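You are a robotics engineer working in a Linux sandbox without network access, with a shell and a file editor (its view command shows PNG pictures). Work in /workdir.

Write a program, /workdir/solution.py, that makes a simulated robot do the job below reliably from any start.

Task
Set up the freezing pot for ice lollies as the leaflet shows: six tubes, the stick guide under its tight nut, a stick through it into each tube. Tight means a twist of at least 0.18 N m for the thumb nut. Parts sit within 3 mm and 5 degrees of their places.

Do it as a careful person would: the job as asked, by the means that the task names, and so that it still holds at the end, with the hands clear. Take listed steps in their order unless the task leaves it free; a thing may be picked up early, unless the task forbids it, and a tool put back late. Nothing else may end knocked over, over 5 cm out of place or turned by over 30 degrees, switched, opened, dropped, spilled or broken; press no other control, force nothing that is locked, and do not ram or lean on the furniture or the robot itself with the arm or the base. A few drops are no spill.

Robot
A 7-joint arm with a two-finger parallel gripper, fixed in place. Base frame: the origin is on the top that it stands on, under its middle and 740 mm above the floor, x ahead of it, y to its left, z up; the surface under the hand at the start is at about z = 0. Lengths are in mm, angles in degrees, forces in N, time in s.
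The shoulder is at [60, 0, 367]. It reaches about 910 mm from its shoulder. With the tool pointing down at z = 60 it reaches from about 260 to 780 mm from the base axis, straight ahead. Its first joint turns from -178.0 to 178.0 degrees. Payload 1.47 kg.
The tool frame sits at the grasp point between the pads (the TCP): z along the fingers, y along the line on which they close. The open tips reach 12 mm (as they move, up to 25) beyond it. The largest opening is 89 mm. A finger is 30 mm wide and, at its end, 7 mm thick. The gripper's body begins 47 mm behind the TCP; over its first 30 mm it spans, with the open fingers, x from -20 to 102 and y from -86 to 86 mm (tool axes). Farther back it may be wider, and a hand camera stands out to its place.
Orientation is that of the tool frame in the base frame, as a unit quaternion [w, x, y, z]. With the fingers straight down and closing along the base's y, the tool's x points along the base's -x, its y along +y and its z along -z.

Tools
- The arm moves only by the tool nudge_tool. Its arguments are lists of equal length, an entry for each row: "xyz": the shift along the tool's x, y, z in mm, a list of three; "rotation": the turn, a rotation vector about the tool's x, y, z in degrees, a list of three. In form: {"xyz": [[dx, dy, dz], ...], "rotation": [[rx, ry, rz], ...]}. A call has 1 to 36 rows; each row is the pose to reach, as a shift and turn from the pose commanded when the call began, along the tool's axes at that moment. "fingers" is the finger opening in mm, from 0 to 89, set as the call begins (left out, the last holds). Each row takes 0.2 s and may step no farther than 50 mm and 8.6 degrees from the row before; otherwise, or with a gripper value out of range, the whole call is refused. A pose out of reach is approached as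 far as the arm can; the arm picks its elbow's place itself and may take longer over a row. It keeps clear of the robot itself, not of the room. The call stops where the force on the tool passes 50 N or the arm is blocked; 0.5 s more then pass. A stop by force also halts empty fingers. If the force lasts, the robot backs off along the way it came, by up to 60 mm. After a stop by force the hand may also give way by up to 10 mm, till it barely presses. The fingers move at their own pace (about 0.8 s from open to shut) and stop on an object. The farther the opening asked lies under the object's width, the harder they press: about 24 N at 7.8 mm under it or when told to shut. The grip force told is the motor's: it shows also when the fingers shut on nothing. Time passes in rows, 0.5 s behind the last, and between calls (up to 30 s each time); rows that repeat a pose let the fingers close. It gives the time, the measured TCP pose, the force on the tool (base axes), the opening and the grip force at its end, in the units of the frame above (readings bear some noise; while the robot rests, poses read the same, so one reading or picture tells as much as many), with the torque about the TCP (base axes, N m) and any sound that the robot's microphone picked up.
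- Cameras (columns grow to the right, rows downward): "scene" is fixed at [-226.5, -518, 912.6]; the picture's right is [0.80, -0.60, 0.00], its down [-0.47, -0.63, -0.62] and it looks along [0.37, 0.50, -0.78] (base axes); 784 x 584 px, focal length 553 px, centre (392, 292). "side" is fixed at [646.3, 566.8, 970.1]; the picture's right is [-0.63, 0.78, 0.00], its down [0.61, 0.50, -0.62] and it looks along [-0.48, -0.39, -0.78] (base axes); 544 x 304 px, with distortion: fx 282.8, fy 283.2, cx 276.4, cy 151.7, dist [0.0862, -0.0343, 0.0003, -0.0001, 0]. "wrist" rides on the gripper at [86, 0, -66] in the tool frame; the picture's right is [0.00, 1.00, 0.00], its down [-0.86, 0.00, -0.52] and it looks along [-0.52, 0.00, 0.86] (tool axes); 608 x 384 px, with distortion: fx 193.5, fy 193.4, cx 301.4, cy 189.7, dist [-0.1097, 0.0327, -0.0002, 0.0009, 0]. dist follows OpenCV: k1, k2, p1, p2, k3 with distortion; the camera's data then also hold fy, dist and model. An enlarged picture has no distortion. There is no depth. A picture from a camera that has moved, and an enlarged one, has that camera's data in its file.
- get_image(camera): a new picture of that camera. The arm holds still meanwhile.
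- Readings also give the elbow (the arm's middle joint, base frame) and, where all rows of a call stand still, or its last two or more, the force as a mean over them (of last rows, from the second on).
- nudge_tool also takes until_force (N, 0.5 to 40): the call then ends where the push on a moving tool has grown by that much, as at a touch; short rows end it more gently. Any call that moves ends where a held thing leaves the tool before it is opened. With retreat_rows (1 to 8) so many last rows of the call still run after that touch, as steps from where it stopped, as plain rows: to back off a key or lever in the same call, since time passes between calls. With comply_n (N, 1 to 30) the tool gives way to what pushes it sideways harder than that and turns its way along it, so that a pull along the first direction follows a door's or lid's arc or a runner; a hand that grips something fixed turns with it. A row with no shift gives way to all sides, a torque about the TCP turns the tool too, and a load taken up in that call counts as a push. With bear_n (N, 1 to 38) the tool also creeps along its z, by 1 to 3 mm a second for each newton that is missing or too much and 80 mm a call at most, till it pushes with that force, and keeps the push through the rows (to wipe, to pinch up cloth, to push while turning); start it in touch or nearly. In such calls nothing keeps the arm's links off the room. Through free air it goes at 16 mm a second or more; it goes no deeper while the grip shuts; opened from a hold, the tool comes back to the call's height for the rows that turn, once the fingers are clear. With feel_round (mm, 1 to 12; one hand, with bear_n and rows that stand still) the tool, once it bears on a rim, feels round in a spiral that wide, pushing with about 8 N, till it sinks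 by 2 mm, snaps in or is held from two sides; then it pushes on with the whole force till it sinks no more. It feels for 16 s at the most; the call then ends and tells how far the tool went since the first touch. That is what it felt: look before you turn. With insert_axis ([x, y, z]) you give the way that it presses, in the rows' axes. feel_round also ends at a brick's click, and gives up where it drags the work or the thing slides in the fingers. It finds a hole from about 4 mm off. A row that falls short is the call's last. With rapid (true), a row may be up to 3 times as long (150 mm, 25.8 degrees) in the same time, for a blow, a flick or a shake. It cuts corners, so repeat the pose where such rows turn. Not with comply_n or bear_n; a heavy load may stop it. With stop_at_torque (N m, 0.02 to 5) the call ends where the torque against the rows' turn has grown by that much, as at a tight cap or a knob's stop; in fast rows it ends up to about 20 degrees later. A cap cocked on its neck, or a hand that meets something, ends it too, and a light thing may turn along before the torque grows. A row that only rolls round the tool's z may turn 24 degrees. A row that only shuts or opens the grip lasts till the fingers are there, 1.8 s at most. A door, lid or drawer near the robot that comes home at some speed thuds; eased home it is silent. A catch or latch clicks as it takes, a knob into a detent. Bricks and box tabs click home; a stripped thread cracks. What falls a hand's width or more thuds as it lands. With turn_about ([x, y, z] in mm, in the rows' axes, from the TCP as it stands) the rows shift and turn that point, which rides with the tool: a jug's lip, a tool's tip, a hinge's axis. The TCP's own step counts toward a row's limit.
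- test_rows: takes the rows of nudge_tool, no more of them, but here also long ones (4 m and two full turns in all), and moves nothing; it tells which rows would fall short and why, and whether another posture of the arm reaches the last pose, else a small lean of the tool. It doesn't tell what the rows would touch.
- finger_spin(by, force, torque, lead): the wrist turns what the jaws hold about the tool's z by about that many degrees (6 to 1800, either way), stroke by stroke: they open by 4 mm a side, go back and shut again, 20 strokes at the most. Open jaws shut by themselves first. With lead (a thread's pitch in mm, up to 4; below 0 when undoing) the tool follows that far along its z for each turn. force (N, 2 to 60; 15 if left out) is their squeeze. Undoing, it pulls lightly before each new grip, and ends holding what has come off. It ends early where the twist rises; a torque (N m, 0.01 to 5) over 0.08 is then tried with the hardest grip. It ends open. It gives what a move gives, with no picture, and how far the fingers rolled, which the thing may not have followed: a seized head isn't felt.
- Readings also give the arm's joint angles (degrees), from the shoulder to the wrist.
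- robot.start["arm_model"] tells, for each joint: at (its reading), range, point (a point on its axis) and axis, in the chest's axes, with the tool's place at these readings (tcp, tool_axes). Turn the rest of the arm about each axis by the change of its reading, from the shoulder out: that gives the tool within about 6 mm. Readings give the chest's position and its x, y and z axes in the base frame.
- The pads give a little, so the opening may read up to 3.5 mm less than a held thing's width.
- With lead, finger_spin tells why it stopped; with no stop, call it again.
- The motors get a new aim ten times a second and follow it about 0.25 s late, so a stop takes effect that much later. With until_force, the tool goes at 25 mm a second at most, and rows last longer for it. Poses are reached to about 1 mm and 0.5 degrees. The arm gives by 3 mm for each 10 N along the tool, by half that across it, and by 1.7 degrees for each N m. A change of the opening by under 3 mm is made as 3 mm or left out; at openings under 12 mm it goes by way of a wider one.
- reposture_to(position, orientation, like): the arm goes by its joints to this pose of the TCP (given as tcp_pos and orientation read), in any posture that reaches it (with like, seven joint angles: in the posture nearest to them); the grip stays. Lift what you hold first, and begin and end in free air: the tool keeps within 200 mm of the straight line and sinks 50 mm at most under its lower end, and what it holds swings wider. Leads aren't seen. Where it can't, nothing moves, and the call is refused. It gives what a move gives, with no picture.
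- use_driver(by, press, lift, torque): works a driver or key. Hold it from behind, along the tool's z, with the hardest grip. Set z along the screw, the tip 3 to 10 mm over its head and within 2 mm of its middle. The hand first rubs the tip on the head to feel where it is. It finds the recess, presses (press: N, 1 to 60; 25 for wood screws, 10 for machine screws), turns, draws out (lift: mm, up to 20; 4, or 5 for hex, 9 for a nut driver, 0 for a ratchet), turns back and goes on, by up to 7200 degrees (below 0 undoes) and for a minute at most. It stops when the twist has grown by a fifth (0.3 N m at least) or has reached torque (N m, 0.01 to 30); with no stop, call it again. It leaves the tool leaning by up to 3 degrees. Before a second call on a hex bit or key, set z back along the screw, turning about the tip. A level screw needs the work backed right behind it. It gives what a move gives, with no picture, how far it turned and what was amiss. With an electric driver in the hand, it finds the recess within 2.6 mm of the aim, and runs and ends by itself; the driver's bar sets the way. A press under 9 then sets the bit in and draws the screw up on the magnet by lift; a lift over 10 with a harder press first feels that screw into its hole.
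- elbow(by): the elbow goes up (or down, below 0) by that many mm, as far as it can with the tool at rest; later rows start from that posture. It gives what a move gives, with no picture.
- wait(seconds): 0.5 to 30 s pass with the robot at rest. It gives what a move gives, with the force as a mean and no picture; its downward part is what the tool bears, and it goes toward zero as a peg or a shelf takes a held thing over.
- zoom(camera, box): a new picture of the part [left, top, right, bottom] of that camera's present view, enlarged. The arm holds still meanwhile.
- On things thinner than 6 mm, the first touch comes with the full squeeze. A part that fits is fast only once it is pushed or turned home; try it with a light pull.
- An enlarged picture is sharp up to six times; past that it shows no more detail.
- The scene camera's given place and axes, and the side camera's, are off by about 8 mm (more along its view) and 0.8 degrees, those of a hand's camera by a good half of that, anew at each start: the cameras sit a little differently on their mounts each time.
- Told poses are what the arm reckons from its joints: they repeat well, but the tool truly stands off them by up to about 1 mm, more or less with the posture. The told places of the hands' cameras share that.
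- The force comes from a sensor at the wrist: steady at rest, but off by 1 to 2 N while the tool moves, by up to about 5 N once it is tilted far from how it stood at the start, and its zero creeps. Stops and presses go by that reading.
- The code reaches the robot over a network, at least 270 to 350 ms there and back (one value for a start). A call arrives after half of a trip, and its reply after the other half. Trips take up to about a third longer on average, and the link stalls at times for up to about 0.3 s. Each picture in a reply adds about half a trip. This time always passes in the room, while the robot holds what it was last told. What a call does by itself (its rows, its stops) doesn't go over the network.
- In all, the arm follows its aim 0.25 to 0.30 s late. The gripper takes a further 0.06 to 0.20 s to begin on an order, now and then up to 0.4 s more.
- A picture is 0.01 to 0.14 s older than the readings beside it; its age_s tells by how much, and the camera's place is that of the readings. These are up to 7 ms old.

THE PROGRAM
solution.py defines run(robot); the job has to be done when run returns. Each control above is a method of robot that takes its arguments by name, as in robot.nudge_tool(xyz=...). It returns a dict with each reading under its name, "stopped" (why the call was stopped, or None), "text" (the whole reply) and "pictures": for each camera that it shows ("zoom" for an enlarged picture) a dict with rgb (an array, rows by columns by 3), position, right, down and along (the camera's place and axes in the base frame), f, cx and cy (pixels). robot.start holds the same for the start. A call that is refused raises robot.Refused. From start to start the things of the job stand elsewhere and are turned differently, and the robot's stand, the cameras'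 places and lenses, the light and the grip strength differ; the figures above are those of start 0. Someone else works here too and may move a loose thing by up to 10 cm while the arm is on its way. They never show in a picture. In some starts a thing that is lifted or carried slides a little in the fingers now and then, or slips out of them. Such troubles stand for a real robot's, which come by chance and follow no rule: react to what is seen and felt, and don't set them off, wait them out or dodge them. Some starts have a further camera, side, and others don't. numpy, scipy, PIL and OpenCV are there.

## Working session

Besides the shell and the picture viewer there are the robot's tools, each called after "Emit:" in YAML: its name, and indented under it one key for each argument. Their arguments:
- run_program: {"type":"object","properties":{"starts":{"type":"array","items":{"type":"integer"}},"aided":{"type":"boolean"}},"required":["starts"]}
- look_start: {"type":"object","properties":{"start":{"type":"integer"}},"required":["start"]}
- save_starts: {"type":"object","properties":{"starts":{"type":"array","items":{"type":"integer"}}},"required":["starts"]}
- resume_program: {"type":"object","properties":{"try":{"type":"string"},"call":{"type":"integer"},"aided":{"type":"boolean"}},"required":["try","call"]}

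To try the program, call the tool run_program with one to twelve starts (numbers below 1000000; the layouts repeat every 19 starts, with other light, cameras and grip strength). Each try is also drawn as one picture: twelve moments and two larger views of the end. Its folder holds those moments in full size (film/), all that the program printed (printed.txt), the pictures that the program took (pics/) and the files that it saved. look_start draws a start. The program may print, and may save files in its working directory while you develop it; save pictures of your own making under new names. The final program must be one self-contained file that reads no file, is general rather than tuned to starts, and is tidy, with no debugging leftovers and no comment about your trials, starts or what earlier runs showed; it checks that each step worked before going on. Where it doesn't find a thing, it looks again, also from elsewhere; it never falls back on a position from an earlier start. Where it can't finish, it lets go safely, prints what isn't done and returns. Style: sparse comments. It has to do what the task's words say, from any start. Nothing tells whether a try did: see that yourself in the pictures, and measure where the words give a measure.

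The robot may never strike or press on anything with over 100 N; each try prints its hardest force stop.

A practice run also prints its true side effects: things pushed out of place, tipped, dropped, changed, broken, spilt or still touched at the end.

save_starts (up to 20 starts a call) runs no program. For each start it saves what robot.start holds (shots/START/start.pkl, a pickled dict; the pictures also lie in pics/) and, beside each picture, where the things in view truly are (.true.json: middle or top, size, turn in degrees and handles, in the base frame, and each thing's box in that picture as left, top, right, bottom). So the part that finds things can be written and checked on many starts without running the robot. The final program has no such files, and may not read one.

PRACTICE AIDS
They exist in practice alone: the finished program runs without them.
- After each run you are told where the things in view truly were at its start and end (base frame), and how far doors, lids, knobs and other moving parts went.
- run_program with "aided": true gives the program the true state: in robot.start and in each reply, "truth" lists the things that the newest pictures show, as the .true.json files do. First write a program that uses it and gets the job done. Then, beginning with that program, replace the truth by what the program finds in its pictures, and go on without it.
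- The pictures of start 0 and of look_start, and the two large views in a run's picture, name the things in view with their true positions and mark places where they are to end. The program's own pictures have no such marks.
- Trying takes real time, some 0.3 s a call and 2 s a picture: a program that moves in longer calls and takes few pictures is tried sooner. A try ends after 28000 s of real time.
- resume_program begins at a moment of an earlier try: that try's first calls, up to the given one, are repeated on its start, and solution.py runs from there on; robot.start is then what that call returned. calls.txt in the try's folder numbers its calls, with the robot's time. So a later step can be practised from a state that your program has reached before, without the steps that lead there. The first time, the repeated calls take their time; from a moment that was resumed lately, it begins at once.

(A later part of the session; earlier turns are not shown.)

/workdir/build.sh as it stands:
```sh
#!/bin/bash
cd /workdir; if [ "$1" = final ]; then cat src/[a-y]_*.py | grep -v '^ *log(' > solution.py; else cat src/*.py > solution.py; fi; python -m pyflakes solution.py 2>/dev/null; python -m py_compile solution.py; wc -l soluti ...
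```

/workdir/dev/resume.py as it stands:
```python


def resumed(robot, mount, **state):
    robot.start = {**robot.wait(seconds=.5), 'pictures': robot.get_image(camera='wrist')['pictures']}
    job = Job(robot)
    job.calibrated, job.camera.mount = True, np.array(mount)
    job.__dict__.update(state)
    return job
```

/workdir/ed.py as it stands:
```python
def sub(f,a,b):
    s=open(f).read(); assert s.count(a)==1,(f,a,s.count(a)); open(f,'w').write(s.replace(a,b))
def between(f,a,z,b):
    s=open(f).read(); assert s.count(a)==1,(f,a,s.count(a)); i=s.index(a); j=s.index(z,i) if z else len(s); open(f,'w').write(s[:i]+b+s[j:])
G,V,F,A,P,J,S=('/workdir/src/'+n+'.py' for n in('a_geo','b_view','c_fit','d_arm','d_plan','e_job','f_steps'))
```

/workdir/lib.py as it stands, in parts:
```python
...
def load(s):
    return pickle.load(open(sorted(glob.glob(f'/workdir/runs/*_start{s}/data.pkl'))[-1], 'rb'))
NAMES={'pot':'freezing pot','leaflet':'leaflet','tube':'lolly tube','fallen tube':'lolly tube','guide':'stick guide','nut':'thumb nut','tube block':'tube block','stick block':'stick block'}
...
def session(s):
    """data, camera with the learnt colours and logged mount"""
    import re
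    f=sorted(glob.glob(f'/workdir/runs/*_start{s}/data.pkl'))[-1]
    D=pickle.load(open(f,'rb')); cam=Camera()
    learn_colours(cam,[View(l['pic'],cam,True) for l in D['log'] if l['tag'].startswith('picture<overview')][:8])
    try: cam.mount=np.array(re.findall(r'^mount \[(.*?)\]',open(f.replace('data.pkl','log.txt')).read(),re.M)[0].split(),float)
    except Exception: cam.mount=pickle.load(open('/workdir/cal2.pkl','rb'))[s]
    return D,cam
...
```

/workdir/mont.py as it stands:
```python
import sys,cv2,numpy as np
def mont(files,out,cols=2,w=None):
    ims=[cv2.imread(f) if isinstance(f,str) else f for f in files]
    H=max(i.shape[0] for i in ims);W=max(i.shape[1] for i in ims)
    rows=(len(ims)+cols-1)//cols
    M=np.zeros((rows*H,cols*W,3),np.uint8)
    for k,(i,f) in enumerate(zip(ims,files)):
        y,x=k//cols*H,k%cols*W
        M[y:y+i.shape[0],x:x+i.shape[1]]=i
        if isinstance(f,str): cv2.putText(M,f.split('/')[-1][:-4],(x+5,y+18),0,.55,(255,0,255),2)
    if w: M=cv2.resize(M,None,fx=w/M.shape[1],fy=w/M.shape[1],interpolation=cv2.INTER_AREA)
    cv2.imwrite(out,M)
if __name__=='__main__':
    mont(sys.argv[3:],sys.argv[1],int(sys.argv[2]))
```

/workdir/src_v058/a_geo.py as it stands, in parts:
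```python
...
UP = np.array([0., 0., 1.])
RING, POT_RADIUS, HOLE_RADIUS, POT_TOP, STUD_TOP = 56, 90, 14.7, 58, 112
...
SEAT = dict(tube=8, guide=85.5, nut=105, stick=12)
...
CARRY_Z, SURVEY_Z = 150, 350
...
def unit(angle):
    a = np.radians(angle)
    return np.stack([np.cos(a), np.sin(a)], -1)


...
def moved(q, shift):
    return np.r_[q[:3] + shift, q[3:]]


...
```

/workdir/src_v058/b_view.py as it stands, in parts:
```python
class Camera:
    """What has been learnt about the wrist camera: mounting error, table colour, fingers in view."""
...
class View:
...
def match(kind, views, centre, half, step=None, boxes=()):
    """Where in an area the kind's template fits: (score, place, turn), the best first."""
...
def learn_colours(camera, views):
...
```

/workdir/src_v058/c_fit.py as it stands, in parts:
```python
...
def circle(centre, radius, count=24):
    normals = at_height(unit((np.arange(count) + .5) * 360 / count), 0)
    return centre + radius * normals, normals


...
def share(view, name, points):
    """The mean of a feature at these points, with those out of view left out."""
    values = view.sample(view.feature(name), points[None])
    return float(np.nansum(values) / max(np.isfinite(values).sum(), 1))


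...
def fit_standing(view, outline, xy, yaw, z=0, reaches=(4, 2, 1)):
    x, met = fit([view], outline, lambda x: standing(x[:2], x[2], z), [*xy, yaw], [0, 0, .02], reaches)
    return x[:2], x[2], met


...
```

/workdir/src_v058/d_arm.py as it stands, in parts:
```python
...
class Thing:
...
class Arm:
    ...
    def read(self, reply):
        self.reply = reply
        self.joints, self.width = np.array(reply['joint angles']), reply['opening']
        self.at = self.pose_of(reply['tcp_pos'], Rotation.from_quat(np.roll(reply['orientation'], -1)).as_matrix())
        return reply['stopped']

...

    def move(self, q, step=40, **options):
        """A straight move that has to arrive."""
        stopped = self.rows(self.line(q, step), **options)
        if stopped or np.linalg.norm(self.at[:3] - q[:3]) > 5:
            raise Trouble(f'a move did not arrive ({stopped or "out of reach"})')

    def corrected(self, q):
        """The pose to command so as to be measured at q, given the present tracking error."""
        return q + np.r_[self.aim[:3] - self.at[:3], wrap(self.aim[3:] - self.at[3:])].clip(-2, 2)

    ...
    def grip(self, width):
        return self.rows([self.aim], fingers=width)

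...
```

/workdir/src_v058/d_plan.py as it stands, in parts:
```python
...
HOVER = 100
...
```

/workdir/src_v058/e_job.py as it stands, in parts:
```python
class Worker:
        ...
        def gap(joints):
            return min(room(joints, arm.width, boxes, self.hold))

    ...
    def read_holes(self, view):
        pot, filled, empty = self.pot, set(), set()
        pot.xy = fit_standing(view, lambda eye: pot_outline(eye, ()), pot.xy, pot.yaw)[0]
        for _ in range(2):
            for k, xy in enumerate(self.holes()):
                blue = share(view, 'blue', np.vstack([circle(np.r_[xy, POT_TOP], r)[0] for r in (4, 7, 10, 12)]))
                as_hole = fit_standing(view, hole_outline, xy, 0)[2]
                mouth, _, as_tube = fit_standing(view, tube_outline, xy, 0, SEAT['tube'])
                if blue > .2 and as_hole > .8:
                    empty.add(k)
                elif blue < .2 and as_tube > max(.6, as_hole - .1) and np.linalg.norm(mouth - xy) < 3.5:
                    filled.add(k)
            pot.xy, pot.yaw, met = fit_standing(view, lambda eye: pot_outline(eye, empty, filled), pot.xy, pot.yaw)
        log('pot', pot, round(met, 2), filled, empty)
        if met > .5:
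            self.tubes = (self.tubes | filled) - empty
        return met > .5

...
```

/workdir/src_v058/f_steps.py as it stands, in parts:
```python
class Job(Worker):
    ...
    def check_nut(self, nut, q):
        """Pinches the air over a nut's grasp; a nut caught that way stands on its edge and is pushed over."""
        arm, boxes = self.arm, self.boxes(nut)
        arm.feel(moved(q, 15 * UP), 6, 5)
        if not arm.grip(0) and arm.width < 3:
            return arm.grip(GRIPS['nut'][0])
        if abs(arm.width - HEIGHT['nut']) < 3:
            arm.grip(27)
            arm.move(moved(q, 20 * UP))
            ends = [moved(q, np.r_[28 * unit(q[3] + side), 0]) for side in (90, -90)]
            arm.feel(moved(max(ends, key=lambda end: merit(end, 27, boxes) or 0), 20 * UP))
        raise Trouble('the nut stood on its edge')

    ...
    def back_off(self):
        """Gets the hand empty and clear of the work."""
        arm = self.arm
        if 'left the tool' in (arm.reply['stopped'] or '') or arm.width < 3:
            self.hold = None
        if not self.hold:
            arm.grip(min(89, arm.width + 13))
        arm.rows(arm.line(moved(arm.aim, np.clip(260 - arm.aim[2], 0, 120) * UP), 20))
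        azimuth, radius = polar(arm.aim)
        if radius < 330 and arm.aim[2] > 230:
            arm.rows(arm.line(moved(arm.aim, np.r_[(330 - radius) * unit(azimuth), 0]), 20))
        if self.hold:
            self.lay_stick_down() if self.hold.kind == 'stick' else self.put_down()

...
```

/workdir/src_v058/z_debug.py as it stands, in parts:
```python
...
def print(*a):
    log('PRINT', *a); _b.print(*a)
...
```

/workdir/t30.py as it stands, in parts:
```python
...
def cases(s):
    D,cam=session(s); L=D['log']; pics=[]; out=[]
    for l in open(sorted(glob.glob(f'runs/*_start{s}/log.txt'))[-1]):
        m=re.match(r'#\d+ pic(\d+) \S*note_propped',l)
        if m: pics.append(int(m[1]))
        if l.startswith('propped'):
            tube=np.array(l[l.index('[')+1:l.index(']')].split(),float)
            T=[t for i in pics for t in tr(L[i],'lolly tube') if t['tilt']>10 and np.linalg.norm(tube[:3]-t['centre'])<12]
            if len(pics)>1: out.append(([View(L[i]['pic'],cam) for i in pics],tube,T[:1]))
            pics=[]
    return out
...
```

View /workdir/runs/058_start216/film.png

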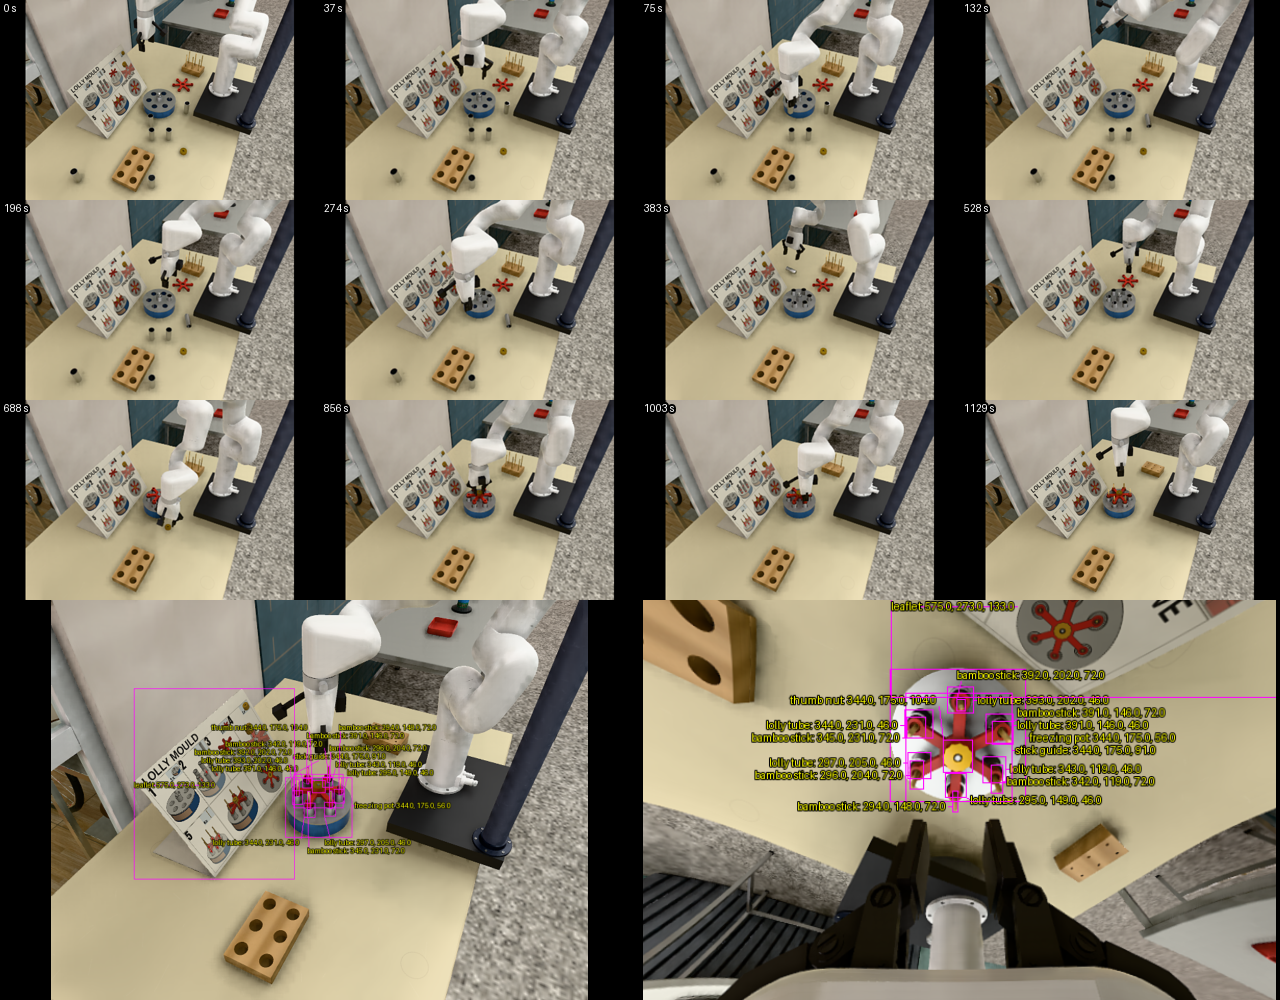

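```bash
cd /workdir && ./build.sh
```

```text
1758 solution.py
```

Emit:
run_program:
  starts: [216,217,219]

```text
start 216: the program ran to its end; ended at 837 s after 430 calls; force stops 0; side effects: none; picture: runs/059_start216/film.png
truly, at the start (base frame, mm): freezing pot middle [344.0, 175.0, 56.0], turned 89.0 degrees; lolly tube middle [209.0, 353.0, 38.0], turned -136.0 degrees; lolly tube middle [467.0, 704.0, 38.0], turned -161.0 degrees; lolly tube middle [325.0, 313.0, 38.0], turned 96.0 degrees; lolly tube middle [282.0, 388.0, 38.0], turned 99.0 degrees; lolly tube middle [177.0, 594.0, 38.0], turned 175.0 degrees; lolly tube middle [192.0, 154.0, 38.0], turned 24.0 degrees; stick guide middle [290.0, -53.0, 6.0], turned -92.0 degrees; bamboo stick middle [240.0, -192.0, 68.0], turned -96.0 degrees; bamboo stick middle [236.0, -236.0, 68.0], turned -96.0 degrees; bamboo stick middle [285.0, -197.0, 68.0], turned -96.0 degrees; bamboo stick middle [280.0, -240.0, 68.0], turned -96.0 degrees; bamboo stick middle [330.0, -201.0, 68.0], turned -96.0 degrees; bamboo stick middle [325.0, -245.0, 68.0], turned -96.0 degrees; thumb nut middle [117.0, 390.0, 7.0], turned -50.0 degrees; leaflet middle [575.0, 273.0, 133.0], turned -90.0 degrees
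truly, at the end (base frame, mm): freezing pot middle [344.0, 175.0, 56.0], turned 89.0 degrees; lolly tube middle [392.0, 146.0, 46.0], turned 176.0 degrees; lolly tube middle [394.0, 202.0, 46.0], turned -71.0 degrees; lolly tube middle [295.0, 148.0, 46.0], turned 77.0 degrees; lolly tube middle [297.0, 205.0, 46.0], turned 55.0 degrees; lolly tube middle [345.0, 230.0, 46.0], turned 147.0 degrees; lolly tube middle [343.0, 119.0, 46.0], turned 45.0 degrees; stick guide middle [344.0, 174.0, 91.0], turned -91.0 degrees; bamboo stick middle [296.0, 203.0, 72.0], turned -23.0 degrees; bamboo stick middle [393.0, 200.0, 72.0], turned -14.0 degrees; bamboo stick middle [342.0, 119.0, 72.0], turned -33.0 degrees; bamboo stick middle [392.0, 145.0, 72.0], turned -44.0 degrees; bamboo stick middle [294.0, 148.0, 72.0], turned -39.0 degrees; bamboo stick middle [345.0, 229.0, 72.0], turned -23.0 degrees; thumb nut middle [344.0, 175.0, 104.0], turned -106.0 degrees; leaflet middle [575.0, 273.0, 133.0], turned -90.0 degrees
Trouble: a move did not arrive (stopped in row 5: the held thing left the tool; the commanded pose is now the measured one)
Done.

start 217: the program ran to its end; ended at 1055 s after 522 calls; force stops 0; side effects: none; picture: runs/059_start217/film.png
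truly, at the start (base frame, mm): freezing pot middle [382.0, 114.0, 56.0], turned -34.0 degrees; lolly tube middle [121.0, 342.0, 38.0], turned 133.0 degrees; lolly tube middle [226.0, 281.0, 38.0], turned 2.0 degrees; lolly tube middle [183.0, 569.0, 38.0], turned -89.0 degrees; lolly tube middle [322.0, 309.0, 38.0], turned -93.0 degrees; lolly tube middle [438.0, 457.0, 38.0], turned 138.0 degrees; lolly tube middle [401.0, 387.0, 38.0], turned 46.0 degrees; stick guide middle [245.0, -125.0, 6.0], turned -59.0 degrees; bamboo stick middle [183.0, -318.0, 68.0], turned -56.0 degrees; bamboo stick middle [207.0, -354.0, 68.0], turned -56.0 degrees; bamboo stick middle [220.0, -293.0, 68.0], turned -56.0 degrees; bamboo stick middle [245.0, -329.0, 68.0], turned -56.0 degrees; bamboo stick middle [258.0, -268.0, 68.0], turned -56.0 degrees; bamboo stick middle [282.0, -304.0, 68.0], turned -56.0 degrees; thumb nut middle [188.0, 196.0, 7.0], turned 100.0 degrees; leaflet middle [648.0, 165.0, 133.0], turned -88.0 degrees
truly, at the end (base frame, mm): freezing pot middle [383.0, 114.0, 56.0], turned -35.0 degrees; lolly tube middle [377.0, 58.0, 46.0], turned 108.0 degrees; lolly tube middle [332.0, 90.0, 46.0], turned -36.0 degrees; lolly tube middle [429.0, 82.0, 46.0], turned -163.0 degrees; lolly tube middle [434.0, 138.0, 46.0], turned -28.0 degrees; lolly tube middle [387.0, 170.0, 46.0], turned 148.0 degrees; lolly tube middle [337.0, 146.0, 46.0], turned -4.0 degrees; stick guide middle [383.0, 114.0, 91.0], turned -35.0 degrees; bamboo stick middle [428.0, 81.0, 72.0], turned 14.0 degrees; bamboo stick middle [433.0, 137.0, 72.0], turned 34.0 degrees; bamboo stick middle [378.0, 58.0, 72.0], turned 5.0 degrees; bamboo stick middle [387.0, 169.0, 72.0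], turned 29.0 degrees; bamboo stick middle [331.0, 90.0, 72.0], turned 9.0 degrees; bamboo stick middle [336.0, 145.0, 72.0], turned 9.0 degrees; thumb nut middle [383.0, 114.0, 104.0], turned 89.0 degrees; leaflet middle [648.0, 165.0, 133.0], turned -88.0 degrees
Trouble: a move did not arrive (stopped in row 7: the held thing left the tool; the commanded pose is now the measured one)
Trouble: a tube is not in its hole
Done.

start 219: the program ran to its end; ended at 940 s after 464 calls; force stops 0; side effects: none; picture: runs/059_start219/film.png
truly, at the start (base frame, mm): freezing pot middle [520.0, 47.0, 56.0], turned 31.0 degrees; lolly tube middle [625.0, 230.0, 38.0], turned 24.0 degrees; lolly tube middle [593.0, 326.0, 38.0], turned 152.0 degrees; lolly tube middle [704.0, 158.0, 38.0], turned 62.0 degrees; lolly tube middle [660.0, 436.0, 38.0], turned -55.0 degrees; lolly tube middle [373.0, 283.0, 38.0], turned 42.0 degrees; lolly tube middle [769.0, 121.0, 38.0], turned -72.0 degrees; stick guide middle [265.0, -9.0, 6.0], turned -148.0 degrees; bamboo stick middle [258.0, -212.0, 68.0], turned -109.0 degrees; bamboo stick middle [244.0, -254.0, 68.0], turned -109.0 degrees; bamboo stick middle [301.0, -227.0, 68.0], turned -109.0 degrees; bamboo stick middle [286.0, -268.0, 68.0], turned -109.0 degrees; bamboo stick middle [343.0, -242.0, 68.0], turned -109.0 degrees; bamboo stick middle [329.0, -283.0, 68.0], turned -109.0 degrees; thumb nut middle [394.0, 155.0, 7.0], turned 39.0 degrees
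truly, at the end (base frame, mm): freezing pot middle [520.0, 47.0, 56.0], turned 31.0 degrees; lolly tube middle [472.0, 18.0, 46.0], turned 10.0 degrees; lolly tube middle [569.0, 20.0, 46.0], turned 132.0 degrees; lolly tube middle [471.0, 75.0, 46.0], turned 56.0 degrees; lolly tube middle [569.0, 76.0, 46.0], turned -58.0 degrees; lolly tube middle [520.0, 103.0, 46.0], turned 49.0 degrees; lolly tube middle [521.0, -9.0, 46.0], turned -49.0 degrees; stick guide middle [520.0, 46.0, 91.0], turned -150.0 degrees; bamboo stick middle [519.0, -10.0, 72.0], turned -85.0 degrees; bamboo stick middle [568.0, 74.0, 72.0], turned -36.0 degrees; bamboo stick middle [471.0, 75.0, 72.0], turned -65.0 degrees; bamboo stick middle [568.0, 18.0, 72.0], turned -54.0 degrees; bamboo stick middle [472.0, 18.0, 72.0], turned -66.0 degrees; bamboo stick middle [519.0, 102.0, 72.0], turned -66.0 degrees; thumb nut middle [520.0, 47.0, 104.0], turned 19.0 degrees; leaflet middle [778.0, -96.0, 133.0], turned -139.0 degrees
Trouble: a move did not arrive (stopped in row 5: the held thing left the tool; the commanded pose is now the measured one)
Trouble: a move did not arrive (out of reach)
Done.
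```

```bash
cd /workdir && awk '$2>435 && $2<560' runs/058_start216/calls.txt | awk '{printf "%s:%s:%s ", $1,$2,substr($4,1,4)}'; echo; echo; grep -B22 "PRINT Trouble: a tube is not" runs/059_start217/log.txt | cut -c1-190; echo; grep -B7 "PRINT Trouble: a move did not arrive (out" runs/059_start219/log.txt | cut -c1-330
```

```text
232:435.2:nudg 233:437.3:nudg 234:439.9:nudg 235:441.3:nudg 236:443.5:nudg 237:444.7:repo 238:446.6:repo 239:446.9:zoom 240:449.9:repo 241:451.7:nudg 242:457.8:nudg 243:459.2:nudg 244:461.1:nudg 245:462.6:repo 246:462.9:zoom 247:466.1:repo 248:467.5:repo 249:467.8:zoom 250:469.9:nudg 251:472.1:nudg 252:474.4:nudg 253:476.8:nudg 254:479.1:nudg 255:480.1:nudg 256:482.3:nudg 257:483.3:nudg 258:485.3:repo 259:487.1:repo 260:487.4:get_ 261:489.0:repo 262:490.5:repo 263:490.9:get_ 264:492.5:repo 265:494.0:repo 266:494.3:get_ 267:496.4:repo 268:496.7:get_ 269:498.5:repo 270:500.0:repo 271:500.3:get_ 272:502.7:repo 273:504.2:repo 274:504.5:get_ 275:506.6:repo 276:506.8:get_ 277:509.8:repo 278:510.1:get_ 279:516.6:repo 280:518.4:repo 281:518.7:zoom 282:523.7:repo 283:525.8:repo 284:526.0:zoom 285:527.6:nudg 286:529.9:nudg 287:532.1:nudg 288:534.0:nudg 289:536.2:nudg 290:537.5:repo 291:539.3:repo 292:539.6:zoom 293:542.1:repo 294:543.3:nudg 295:550.9:nudg 296:552.1:nudg 297:554.1:nudg 298:555.5:repo 299:555.8:zoom 300:558.4:nudg 301:559.9:repo 

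#78 pic24 zoom<zoom_on<look_at<hover<pick []
close Thing(kind='tube', xy=array([226., 283.]), yaw=np.float64(0.0), z=0.0, slope=0.0, doubtful=False) -> [225.08 280.93] 0.0 1.0 1.0
#79 141s move<pick<take<insert [225.3,281.2,182.0,60.0,0.1,0.1] F[0.0,0.5,0.3] T-0.01 w44.0 [58,-12,2,157,1,35,-1]  
#80 143s move<pick<take<insert [225.0,280.9,123.4,60.0,0.2,0.0] F[0.0,0.2,0.0] T-0.01 w44.0 [57,0,3,159,0,22,-1]  
#81 146s feel<pick<take<insert [225.0,281.0,82.1,60.0,0.2,0.0] F[0.2,0.0,0.0] T-0.01 w44.0 [57,10,2,158,-2,12,1]  
#82 147s grip<pick<take<insert [225.0,281.0,82.0,60.0,0.1,0.1] F[0.4,-0.2,0.0] T-0.01 w26.0 [57,10,2,158,-2,12,1]  
#83 150s move<pick<take<insert [225.1,280.9,182.2,60.0,0.2,0.0] F[0.0,0.3,-0.3] T-0.02 w26.0 [56,-12,4,157,2,35,-2]  
#84 151s swing<travel<look_at_pot<insert<fit_tube [225.0,280.8,232.4,60.0,0.1,0.1] F[-0.1,0.1,-0.4] T-0.01 w26.0 [58,-20,1,154,1,46,-1]  
#85 153s swing<travel<look_at_pot<insert<fit_tube [330.4,96.9,231.5,19.5,0.1,-0.1] F[-0.4,0.3,-0.2] T0.0 w26.0 [19,-29,0,161,0,48,0]  
#86 pic25 zoom<zoom_on<look_at_pot<insert<fit_tube []
pot Thing(kind='pot', xy=array([382.67, 114.19]), yaw=np.float64(25.297073639553684), z=0.0, slope=0.0, doubtful=False) 1.0 set() {0, 1, 2, 3, 4, 5}
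#87 156s swing<travel<insert<fit_tube<work [331.8,90.6,231.8,19.5,0.1,-0.0] F[-0.2,0.3,0.2] T-0.02 w26.0 [19,-29,0,161,0,48,-1]  
#88 pic26 zoom<zoom_on<insert<fit_tube<work []
False
#89 158s move<insert<fit_tube<work [332.0,90.6,185.9,19.5,0.1,-0.0] F[0.1,0.1,-0.2] T-0.01 w26.0 [19,-21,0,164,0,37,-1]  
#90 164s feel<insert<fit_tube<work [332.3,90.5,89.9,19.5,0.1,-0.0] F[-0.2,-0.4,0.2] T0.0 w26.0 [18,3,0,166,0,11,-1] stopped in row 26: the force on the tool changed by as much  
insert tube 3 [332.04  90.26] -0.1 True
#91 165s grip<let_go<insert<fit_tube [332.3,90.5,89.8,19.5,0.1,-0.0] F[0.2,0.3,0.2] T0.0 w38.8 [18,3,0,166,0,11,-1]  
#92 168s move<let_go<insert<fit_tube [331.9,90.5,190.5,19.5,0.1,-0.0] F[-0.2,0.3,-0.2] T0.0 w38.8 [18,-22,0,164,0,38,-1]  
#93 169s swing<travel<look_at_pot<fit_tube<work [329.7,97.1,220.4,19.5,-0.1,-0.1] F[-0.2,-0.3,-0.3] T-0.02 w38.8 [19,-27,1,162,0,46,0]  
#94 pic27 zoom<zoom_on<look_at_pot<fit_tube<work []
pot Thing(kind='pot', xy=array([382.59, 114.18]), yaw=np.float64(25.287096667558107), z=0.0, slope=0.0, doubtful=False) 1.0 set() {0, 1, 2, 4, 5}
PRINT Trouble: a tube is not in its hole

#213 407s move<insert<fit_guide<work [519.3,47.0,151.5,30.7,0.0,-0.4] F[-0.3,-0.4,-0.6] T-0.01 w76.4 [6,15,0,130,0,34,-24]  
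#214 414s feel<insert<fit_guide<work [520.2,47.0,111.2,30.7,-0.0,0.4] F[-0.4,-0.1,0.6] T0.0 w76.4 [5,21,0,130,0,29,-25] stopped in row 30: the force on the tool changed by as much  
insert guide None [519.64  47.02] 6.4 True
#215 431s search<insert<fit_guide<work [519.7,46.6,111.3,30.1,0.7,-0.1] F[8.2,4.1,2.4] T0.04 w76.4 [5,21,1,131,0,28,-24]  [('the tool went since the first touch','[-0.7,-0.4,0.0]')]
searched 6.5
#216 433s grip<let_go<insert<fit_guide [519.7,46.5,111.2,30.1,0.7,-0.1] F[-0.2,-0.2,0.2] T0.0 w88.9 [5,21,1,131,0,28,-25]  
#217 436s move<let_go<insert<fit_guide [515.6,43.7,207.5,29.7,-0.2,0.2] F[0.0,-0.8,-0.1] T-0.01 w88.9 [5,8,1,129,0,44,-24]  
PRINT Trouble: a move did not arrive (out of reach)
```

```bash
cd /workdir && cat > solution.py <<'E'
def run(robot):
    print({k: v for k, v in robot.start.items() if k in ('time_s', 'tcp_pos', 'contact_force', 'opening', 'stopped', 'gripper_force')})
    robot.get_image(camera='wrist')
E
grep -h "^insert guide" runs/0[345]*/log.txt | awk '{printf "%s ", $(NF-1)}'; echo; sed -n '/grip<pick.*w7[67]/,/^insert guide/p' runs/059_start219/log.txt | cut -c1-170 | tail -12
```

```text
0.0 0.0 -0.1 0.1 8.4 8.0 0.2 0.4 0.0 0.0 0.6 -0.1 0.0 0.3 0.0 0.0 -0.1 0.1 0.4 0.2 6.9 -0.2 -0.2 0.0 -0.1 0.2 6.4 
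#206 395s grip<pick<take<insert [451.9,328.5,19.3,40.3,0.2,0.3] F[-0.3,-0.1,0.1] T0.01 w76.8 [38,41,1,116,-2,22,0]  
#207 398s move<pick<take<insert [452.1,328.5,119.1,40.3,0.2,0.3] F[0.0,-0.2,-0.9] T-0.01 w76.8 [38,27,2,119,-1,34,0]  
#208 399s swing<travel<look_at_pot<insert<fit_guide [452.2,328.2,169.7,40.3,0.2,0.3] F[-0.2,-0.3,-0.8] T0.0 w76.8 [37,20,3,119,-1,41,0]  
#209 402s swing<travel<look_at_pot<insert<fit_guide [471.3,20.5,220.0,31.2,0.1,-0.0] F[-0.4,-0.5,-0.7] T-0.01 w76.4 [14,-2,-11,138,0,43,-28]  
#210 pic50 zoom<zoom_on<look_at_pot<insert<fit_guide []
pot Thing(kind='pot', xy=array([519.64,  47.02]), yaw=np.float64(-29.203607491619383), z=0.0, slope=0.0, doubtful=False) 0.86 {0, 1, 2, 3, 5} set()
#211 405s swing<travel<insert<fit_guide<work [519.9,47.1,169.2,30.7,0.0,-0.4] F[0.0,-0.3,-0.4] T0.0 w76.4 [6,13,0,130,0,37,-24]  
#212 pic51 zoom<zoom_on<insert<fit_guide<work []
False
#213 407s move<insert<fit_guide<work [519.3,47.0,151.5,30.7,0.0,-0.4] F[-0.3,-0.4,-0.6] T-0.01 w76.4 [6,15,0,130,0,34,-24]  
#214 414s feel<insert<fit_guide<work [520.2,47.0,111.2,30.7,-0.0,0.4] F[-0.4,-0.1,0.6] T0.0 w76.4 [5,21,0,130,0,29,-25] stopped in row 30: the force on the tool changed b
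insert guide None [519.64  47.02] 6.4 True
```

Emit:
resume_program:
  try: "058_start216"
  call: 253

```text
start 216: the program ran to its end; ended at 478 s after 1 calls; force stops 1, the hardest at 108 N; side effects: none; picture: runs/060_start216/film.png
truly, at the start (base frame, mm): freezing pot middle [344.0, 175.0, 56.0], turned 89.0 degrees; lolly tube middle [209.0, 353.0, 38.0], turned -136.0 degrees; lolly tube middle [467.0, 704.0, 38.0], turned -161.0 degrees; lolly tube middle [325.0, 313.0, 38.0], turned 96.0 degrees; lolly tube middle [282.0, 388.0, 38.0], turned 99.0 degrees; lolly tube middle [177.0, 594.0, 38.0], turned 175.0 degrees; lolly tube middle [192.0, 154.0, 38.0], turned 24.0 degrees; stick guide middle [290.0, -53.0, 6.0], turned -92.0 degrees; bamboo stick middle [240.0, -192.0, 68.0], turned -96.0 degrees; bamboo stick middle [236.0, -236.0, 68.0], turned -96.0 degrees; bamboo stick middle [285.0, -197.0, 68.0], turned -96.0 degrees; bamboo stick middle [280.0, -240.0, 68.0], turned -96.0 degrees; bamboo stick middle [330.0, -201.0, 68.0], turned -96.0 degrees; bamboo stick middle [325.0, -245.0, 68.0], turned -96.0 degrees; thumb nut middle [117.0, 390.0, 7.0], turned -50.0 degrees; leaflet middle [575.0, 273.0, 133.0], turned -90.0 degrees
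truly, at the end (base frame, mm): freezing pot middle [344.0, 175.0, 56.0], turned 89.0 degrees; lolly tube middle [297.0, 204.0, 46.0], turned 176.0 degrees; lolly tube middle [345.0, 231.0, 46.0], turned 50.0 degrees; lolly tube middle [295.0, 148.0, 46.0], turned 77.0 degrees; lolly tube middle [343.0, 118.0, 46.0], turned 93.0 degrees; lolly tube middle [391.0, 146.0, 46.0], turned 106.0 degrees; lolly tube middle [393.0, 202.0, 46.0], turned -74.0 degrees; stick guide middle [389.0, -49.0, 6.0], turned -95.0 degrees; bamboo stick middle [240.0, -192.0, 68.0], turned -96.0 degrees; bamboo stick middle [236.0, -236.0, 68.0], turned -96.0 degrees; bamboo stick middle [285.0, -197.0, 68.0], turned -96.0 degrees; bamboo stick middle [280.0, -240.0, 68.0], turned -96.0 degrees; bamboo stick middle [330.0, -201.0, 68.0], turned -96.0 degrees; bamboo stick middle [325.0, -245.0, 68.0], turned -96.0 degrees; thumb nut middle [117.0, 390.0, 7.0], turned -50.0 degrees; stick block middle [283.0, -219.0, 19.0], turned -96.0 degrees
{'stopped': 'stopped in row 1: the force on the tool passed its limit at 108 N (the readings are from after the stop); the commanded pose is now the measured one', 'time_s': 476.8, 'tcp_pos': [289.9, -53.4, 26.3], 'contact_force': [1.2, 0.4, 4.1], 'opening': 0.0, 'gripper_force': 19.6}
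```

```bash
cd /workdir && cat > t71.py <<'E'
from lib import *
from PIL import Image
D,cam=session(217)
v=View(D['log'][27]['pic'],cam); c=np.array([382.59,114.18])
for k in range(6):
    xy=c+RING*unit(25.29+60*k)
    blue=share(v,'blue',np.vstack([circle(np.r_[xy,POT_TOP],r)[0] for r in (4,7,10,12)]))
    m,_,t=fit_standing(v,tube_outline,xy,0,SEAT['tube'])
    print(k,round(blue,2),round(fit_standing(v,hole_outline,xy,0)[2],2),round(t,2),(m-xy).round(1))
Image.fromarray(D['log'][27]['pic']['rgb']).save('o.png')
E
python t71.py; grep "^pot " runs/059_start217/log.txt | sed 's/.*False) //' | tr '\n' ';'; grep -n "moved(arm.aim, .*UP), 20\|moved(arm.aim, HOVER" src/*.py
```

```text
0 0.8 1.0 0.39 [-1.2 -0.8]
1 0.88 1.0 0.56 [ 4.  -4.8]
2 1.0 1.0 0.67 [ 9.2 -3. ]
3 0.33 0.67 1.0 [-0.2  0.4]
4 0.9 1.0 0.58 [5. 8.]
5 0.59 1.0 0.56 [-0.7  5.3]
1.0 set() {0, 1, 2, 3, 4, 5};1.0 set() {0, 1, 2, 3, 4, 5};1.0 set() {0, 1, 2, 3, 4, 5};1.0 set() {0, 1, 2, 4, 5};1.0 {3} {0, 1, 2, 4, 5};1.0 set() {0, 1, 2, 4, 5};0.95 {2} {0, 1, 4, 5};0.95 {2, 3} {0, 1, 4, 5};0.93 {2, 4} {0, 1, 5};0.95 {2} {0, 1, 5};0.93 {1, 2, 4} {0, 5};0.91 {1, 4} {0, 5};0.82 {1, 4, 5} {0};0.86 {1, 2, 4, 5} {0};0.8 {0, 1, 2, 4, 5} set();0.78 {0, 1, 2, 3, 4, 5} set();src/f_steps.py:84:        arm.move(moved(arm.aim, HOVER * UP), 15)
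src/f_steps.py:90:        arm.move(moved(arm.aim, HOVER * UP), 20)
src/f_steps.py:276:            arm.move(moved(arm.aim, (CARRY_Z - seat - gap()) * UP), 20)
src/f_steps.py:338:        arm.move(moved(arm.aim, 50 * UP), 20)
src/f_steps.py:363:        arm.move(moved(arm.aim, 40 * UP), 20)
src/f_steps.py:384:        arm.rows(arm.line(moved(arm.aim, np.clip(260 - arm.aim[2], 0, 120) * UP), 20))
```

View /workdir/o.png

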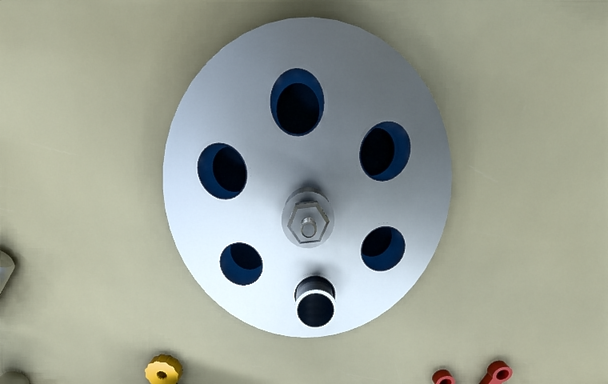

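```bash
cd /workdir && ls runs/*/data.pkl | wc -l && cat > t72.py <<'E'
from lib import *
import re,os
from multiprocessing import Pool
def one(f):
    s=f.split('start')[1].split('/')[0]; txt=open(f.replace('data.pkl','log.txt')).read()
    if 'RECOVER' in txt or 'STAGED' in txt or 'Done.' not in txt or '\nmount' not in txt: return []
    D=pickle.load(open(f,'rb')); cam=Camera()
    learn_colours(cam,[View(l['pic'],cam,True) for l in D['log'] if l['tag'].startswith('picture<overview')][:8])
    cam.mount=np.array(re.findall(r'^mount \[(.*?)\]',txt,re.M)[0].split(),float)
    ins,out=[],[]
    for l in txt.split('\n'):
        if m:=re.match(r'#\d+ pic(\d+)',l): n=int(m.group(1))
        if (m:=re.match(r'insert tube \d \[(.*?)\] (\S+)',l)): ins.append(np.array(m.group(1).split(),float))
        if m:=re.match(r"pot Thing.*?\[(.*?)\]\), yaw=np.float64\((.*?)\)",l):
            c=np.array(m.group(1).split(','),float); v=View(D['log'][n]['pic'],cam)
            for k in range(6):
                xy=c+RING*unit(float(m.group(2))+60*k)
                blue=share(v,'blue',np.vstack([circle(np.r_[xy,POT_TOP],r)[0] for r in (4,7,10,12)]))
                mo,_,t=fit_standing(v,tube_outline,xy,0,SEAT['tube'])
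                out.append((int(s),n,k,any(np.linalg.norm(xy-p)<15 for p in ins),blue,fit_standing(v,hole_outline,xy,0)[2],t,np.linalg.norm(mo-xy)))
    return out
if __name__=='__main__':
    with Pool(2) as p: R=np.array(sum(p.map(one,sorted(glob.glob('runs/*/data.pkl'))[-30:]),[]),float)
    np.save('holes.npy',R); s,n,k,full,b,h,t,d=R.T; full=full>0
    print(len(set(s)),'runs',full.sum(),'filled',(~full).sum(),'empty')
    def rep(name,E,F): F=F&~E; print(name,'filled: ok',(F&full).sum(),'wrong',(E&full).sum(),'| empty: ok',(E&~full).sum(),'wrong',(F&~full).sum())
    rep('old',(b>.2)&(h>.8),(b<.2)&(t>np.maximum(.6,h-.1))&(d<3.5))
    rep('new',(b>.2)&(h>.8),(t>np.where(b<.2,np.maximum(.6,h-.1),.85))&(d<3.5))
    F=(t>np.where(b<.2,np.maximum(.6,h-.1),np.maximum(.85,h+.05)))&(d<3.5); rep('new2',(b>.2)&(h>.8)&~F,F)
    print('filled with blue>.15'); print(R[full&(b>.15)][:,[0,1,2,4,5,6,7]][:40])
E
OMP_NUM_THREADS=1 timeout 570 python t72.py
```

```text
66
3 runs 129 filled 147 empty
old filled: ok 109 wrong 0 | empty: ok 146 wrong 0
new filled: ok 123 wrong 0 | empty: ok 146 wrong 0
new2 filled: ok 123 wrong 0 | empty: ok 146 wrong 0
filled with blue>.15
[[217.    27.     3.     0.33   0.67   1.     0.42]
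 [217.    36.     3.     0.19   0.61   1.     0.44]
 [217.    38.     3.     0.28   0.67   1.     0.51]
 [217.    40.     2.     0.18   0.67   1.     1.06]
 [217.    40.     3.     0.3    0.67   1.     0.44]
 [217.    42.     3.     0.19   0.64   1.     0.11]
 [217.    44.     2.     0.16   0.58   1.     0.69]
 [217.    44.     3.     0.22   0.67   1.     0.08]
 [217.    44.     4.     0.2    0.64   1.     0.77]
 [217.    46.     2.     0.16   0.58   1.     0.71]
 [217.    46.     3.     0.2    0.61   1.     0.17]
 [217.    46.     4.     0.24   0.64   1.     0.97]
 [217.    48.     2.     0.17   0.56   1.     0.59]
 [217.    48.     3.     0.22   0.61   1.     0.16]
 [217.    48.     4.     0.19   0.64   1.     0.78]
 [217.    50.     2.     0.24   0.61   1.     0.81]
 [217.    50.     3.     0.27   0.61   1.     0.15]
 [217.    52.     2.     0.25   0.67   1.     0.83]
 [217.    52.     3.     0.3    0.64   1.     0.15]
 [217.    59.     3.     0.33   0.61   1.     0.13]
 [217.    61.     2.     0.16   0.58   1.     0.65]
 [217.    61.     3.     0.29   0.64   1.     0.18]
 [217.    63.     4.     0.21   0.56   1.     0.69]]
```

```bash
cd /workdir && ls -la runs/*/data.pkl | awk '{printf "%s:%dM ", $NF, $5/1e6}' | sed 's/runs\///g; s/\/data.pkl//g'; echo; python - <<'E'
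import numpy as np
R=np.load('holes.npy'); s,n,k,full,b,h,t,d=R.T; full=full>0
for nm,M in(('filled',full),('empty',~full)):
    print(nm,'blue',np.percentile(b[M],[0,5,50,95,100]).round(2),'hole',np.percentile(h[M],[0,5,50,95,100]).round(2),'tube',np.percentile(t[M],[0,5,50,95,100]).round(2),'d',np.percentile(d[M],[0,5,50,95,100]).round(1))
E
grep -n "'blue'" -B1 -A1 src/b_view.py; grep -n "def learn_colours" -A25 src/b_view.py
```

```text
008_start0:28M 008_start2:28M 009_start19:18M 009_start20:18M 009_start21:18M 009_start22:18M 009_start23:18M 009_start24:18M 009_start25:18M 009_start26:18M 009_start27:18M 009_start28:18M 010_start18:21M 011_start18:9M 012_start18:23M 013_start38:9M 013_start39:9M 013_start40:9M 013_start41:9M 013_start42:9M 013_start43:9M 013_start44:9M 013_start45:9M 013_start46:9M 013_start47:9M 015_start53:29M 015_start57:34M 020_start14:0M 023_start111:12M 027_start102:11M 027_start103:11M 027_start104:11M 027_start95:10M 027_start98:11M 027_start99:10M 028_start102:31M 028_start103:19M 028_start104:26M 028_start95:11M 028_start98:18M 029_start102:32M 029_start103:18M 029_start104:19M 029_start95:40M 029_start98:18M 030_start107:33M 030_start95:40M 032_start149:0M 033_start149:0M 034_start133:9M 034_start147:9M 037_start172:0M 038_start172:35M 039_start172:26M 040_start181:20M 042_start181:34M 043_start178:32M 048_start194:40M 049_start194:13M 051_start190:9M 053_start203:25M 054_start172:14M 057_start181:62M 059_start216:56M 059_start217:67M 059_start219:63M 
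filled blue [0.   0.   0.   0.26 0.33] hole [0.11 0.53 0.61 0.69 0.81] tube [0.19 0.82 1.   1.   1.  ] d [0.  0.1 0.7 1.4 4.5]
empty blue [0.05 0.37 0.7  1.   1.  ] hole [0.31 1.   1.   1.   1.  ] tube [0.11 0.25 0.5  0.67 0.69] d [ 0.6  1.4  4.9  9.4 10.3]
166-        on_board('red', [51], 190, 24), on_board('red', [-27], 79, 24), on_board('red', [126], 58, 24),
167:        on_board('-red', [-150, -40, 140], 225, 24), on_board('-red', [-90, 50], 68, 20), on_board('blue', [8], 38, 22),
168-        ('table', 0, slab(205, 10, -120))]),
212:def learn_colours(camera, views):
213-    cells = grid((400, 0), (220, 450), 10)
214-    colours = np.vstack([view.sample(view.colour, at_height(cells, 0)).reshape(-1, 3) for view in views])
215-    colours = colours[np.isfinite(colours).all(1)]
216-    colours = colours[colours[:, 2] > np.percentile(colours[:, 2], 80) - .5]
217-    table = np.median(colours, 0)
218-    for _ in range(4):
219-        table = np.median(colours[np.abs(colours - table)[:, :2].max(1) < .05], 0)
220-    camera.table = table
221-    fingers = np.percentile([view.colour[..., 2] for view in views], 80, axis=0) < table[2] - .9
222-    fingers[:int(views[0].centre[1])] = False
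223-    fingers[int(views[0].centre[1] + .75 * views[0].focal[1]):] = True
224-    camera.fingers = ndimage.binary_dilation(fingers, iterations=5)
```

```bash
cd /workdir && python - <<'E'
from ed import *
sub(S,"""        arm.grip(0)
        if abs(arm.width - width) > 2.5:
            arm.grip(wide)""","""        arm.grip(width - 6 if width > 50 else 0)  # shut from wide open, the fingertips would swing down onto the table
        if abs(arm.width - width) > 2.5:
            arm.grip(wide)""")
sub(S,"""        if 'left the tool' in (arm.reply['stopped'] or '') or arm.width < 3:
""","""        if self.hold and ('left the tool' in (arm.reply['stopped'] or '') or arm.width < self.hold.width - 4.5):
""")
sub(A,'''    def corrected(self, q):''','''    def lift(self, height, step=20):
        self.move(moved(self.aim, height * UP), step, slack=15)

    def corrected(self, q):''')
sub(A,"def move(self, q, step=40, **options):","def move(self, q, step=40, slack=5, **options):")
sub(A,"np.linalg.norm(self.at[:3] - q[:3]) > 5:","np.linalg.norm(self.at[:3] - q[:3]) > slack:")
sub(S,"arm.move(moved(arm.aim, HOVER * UP), 15)","arm.lift(HOVER, 15)")
sub(S,"arm.move(moved(arm.aim, HOVER * UP), 20)","arm.lift(HOVER)")
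sub(S,"arm.move(moved(arm.aim, (CARRY_Z - seat - gap()) * UP), 20)","arm.lift(CARRY_Z - seat - gap())")
sub(S,"arm.move(moved(arm.aim, 50 * UP), 20)","arm.lift(50)")
sub(S,"arm.move(moved(arm.aim, 40 * UP), 20)","arm.lift(40)")
sub(J,"""                if blue > .2 and as_hole > .8:
                    empty.add(k)
                elif blue < .2 and as_tube > max(.6, as_hole - .1) and np.linalg.norm(mouth - xy) < 3.5:
                    filled.add(k)
""","""                needed = max(.85, as_hole + .05) if blue > .2 else max(.6, as_hole - .1)
                if as_tube > needed and np.linalg.norm(mouth - xy) < 3.5:
                    filled.add(k)
                elif blue > .2 and as_hole > .8:
                    empty.add(k)
""")
E
./build.sh >/dev/null; m=$(grep -m1 "^mount" runs/059_start216/log.txt | sed -E 's/^mount \[ *([^]]*)\].*/\1/; s/ +$//; s/ +/, /g')
{ cat dev/resume.py; echo "
def _run(robot):
    r = robot.nudge_tool(xyz=[[0, 0, 0]], rotation=[[0, 0, 0]], fingers=76.8 - 6)
    print(r['tcp_pos'], r['contact_force'], r['opening'], r['stopped'])
    job = resumed(robot, [$m], tubes=set(range(6)))
    log('RECOVER'); job.work(); job.leave(); print('left', len(job.left_to_do()))"; } >> solution.py; python -m py_compile solution.py; echo $m
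```

```text
-1.89, 3.18, 4.72, -0.01, 0.48, 0.01
```

Emit:
resume_program:
  try: "058_start216"
  call: 252

```text
start 216: the program ran to its end; ended at 1140 s after 353 calls; force stops 0; side effects: none; picture: runs/061_start216/film.png
truly, at the start (base frame, mm): freezing pot middle [344.0, 175.0, 56.0], turned 89.0 degrees; lolly tube middle [209.0, 353.0, 38.0], turned -136.0 degrees; lolly tube middle [467.0, 704.0, 38.0], turned -161.0 degrees; lolly tube middle [325.0, 313.0, 38.0], turned 96.0 degrees; lolly tube middle [282.0, 388.0, 38.0], turned 99.0 degrees; lolly tube middle [177.0, 594.0, 38.0], turned 175.0 degrees; lolly tube middle [192.0, 154.0, 38.0], turned 24.0 degrees; stick guide middle [290.0, -53.0, 6.0], turned -92.0 degrees; bamboo stick middle [240.0, -192.0, 68.0], turned -96.0 degrees; bamboo stick middle [236.0, -236.0, 68.0], turned -96.0 degrees; bamboo stick middle [285.0, -197.0, 68.0], turned -96.0 degrees; bamboo stick middle [280.0, -240.0, 68.0], turned -96.0 degrees; bamboo stick middle [330.0, -201.0, 68.0], turned -96.0 degrees; bamboo stick middle [325.0, -245.0, 68.0], turned -96.0 degrees; thumb nut middle [117.0, 390.0, 7.0], turned -50.0 degrees; leaflet middle [575.0, 273.0, 133.0], turned -90.0 degrees
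truly, at the end (base frame, mm): freezing pot middle [344.0, 175.0, 56.0], turned 89.0 degrees; lolly tube middle [297.0, 205.0, 46.0], turned 176.0 degrees; lolly tube middle [345.0, 231.0, 46.0], turned 50.0 degrees; lolly tube middle [295.0, 148.0, 46.0], turned 77.0 degrees; lolly tube middle [343.0, 118.0, 46.0], turned 93.0 degrees; lolly tube middle [392.0, 146.0, 46.0], turned 106.0 degrees; lolly tube middle [393.0, 202.0, 46.0], turned -75.0 degrees; stick guide middle [344.0, 174.0, 91.0], turned -91.0 degrees; bamboo stick middle [295.0, 203.0, 72.0], turned -24.0 degrees; bamboo stick middle [393.0, 201.0, 72.0], turned -14.0 degrees; bamboo stick middle [343.0, 118.0, 72.0], turned -31.0 degrees; bamboo stick middle [392.0, 146.0, 72.0], turned -33.0 degrees; bamboo stick middle [295.0, 147.0, 72.0], turned -37.0 degrees; bamboo stick middle [345.0, 231.0, 72.0], turned -24.0 degrees; thumb nut middle [344.0, 175.0, 104.0], turned 125.0 degrees; leaflet middle [575.0, 273.0, 133.0], turned -90.0 degrees
[289.9, -53.1, 19.8] [-0.3, 0.2, -0.4] 70.5 None
Trouble: the held thing left the tool; the commanded pose is now the measured one
Trouble: the held thing left the tool; the commanded pose is now the measured one
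left 0
```

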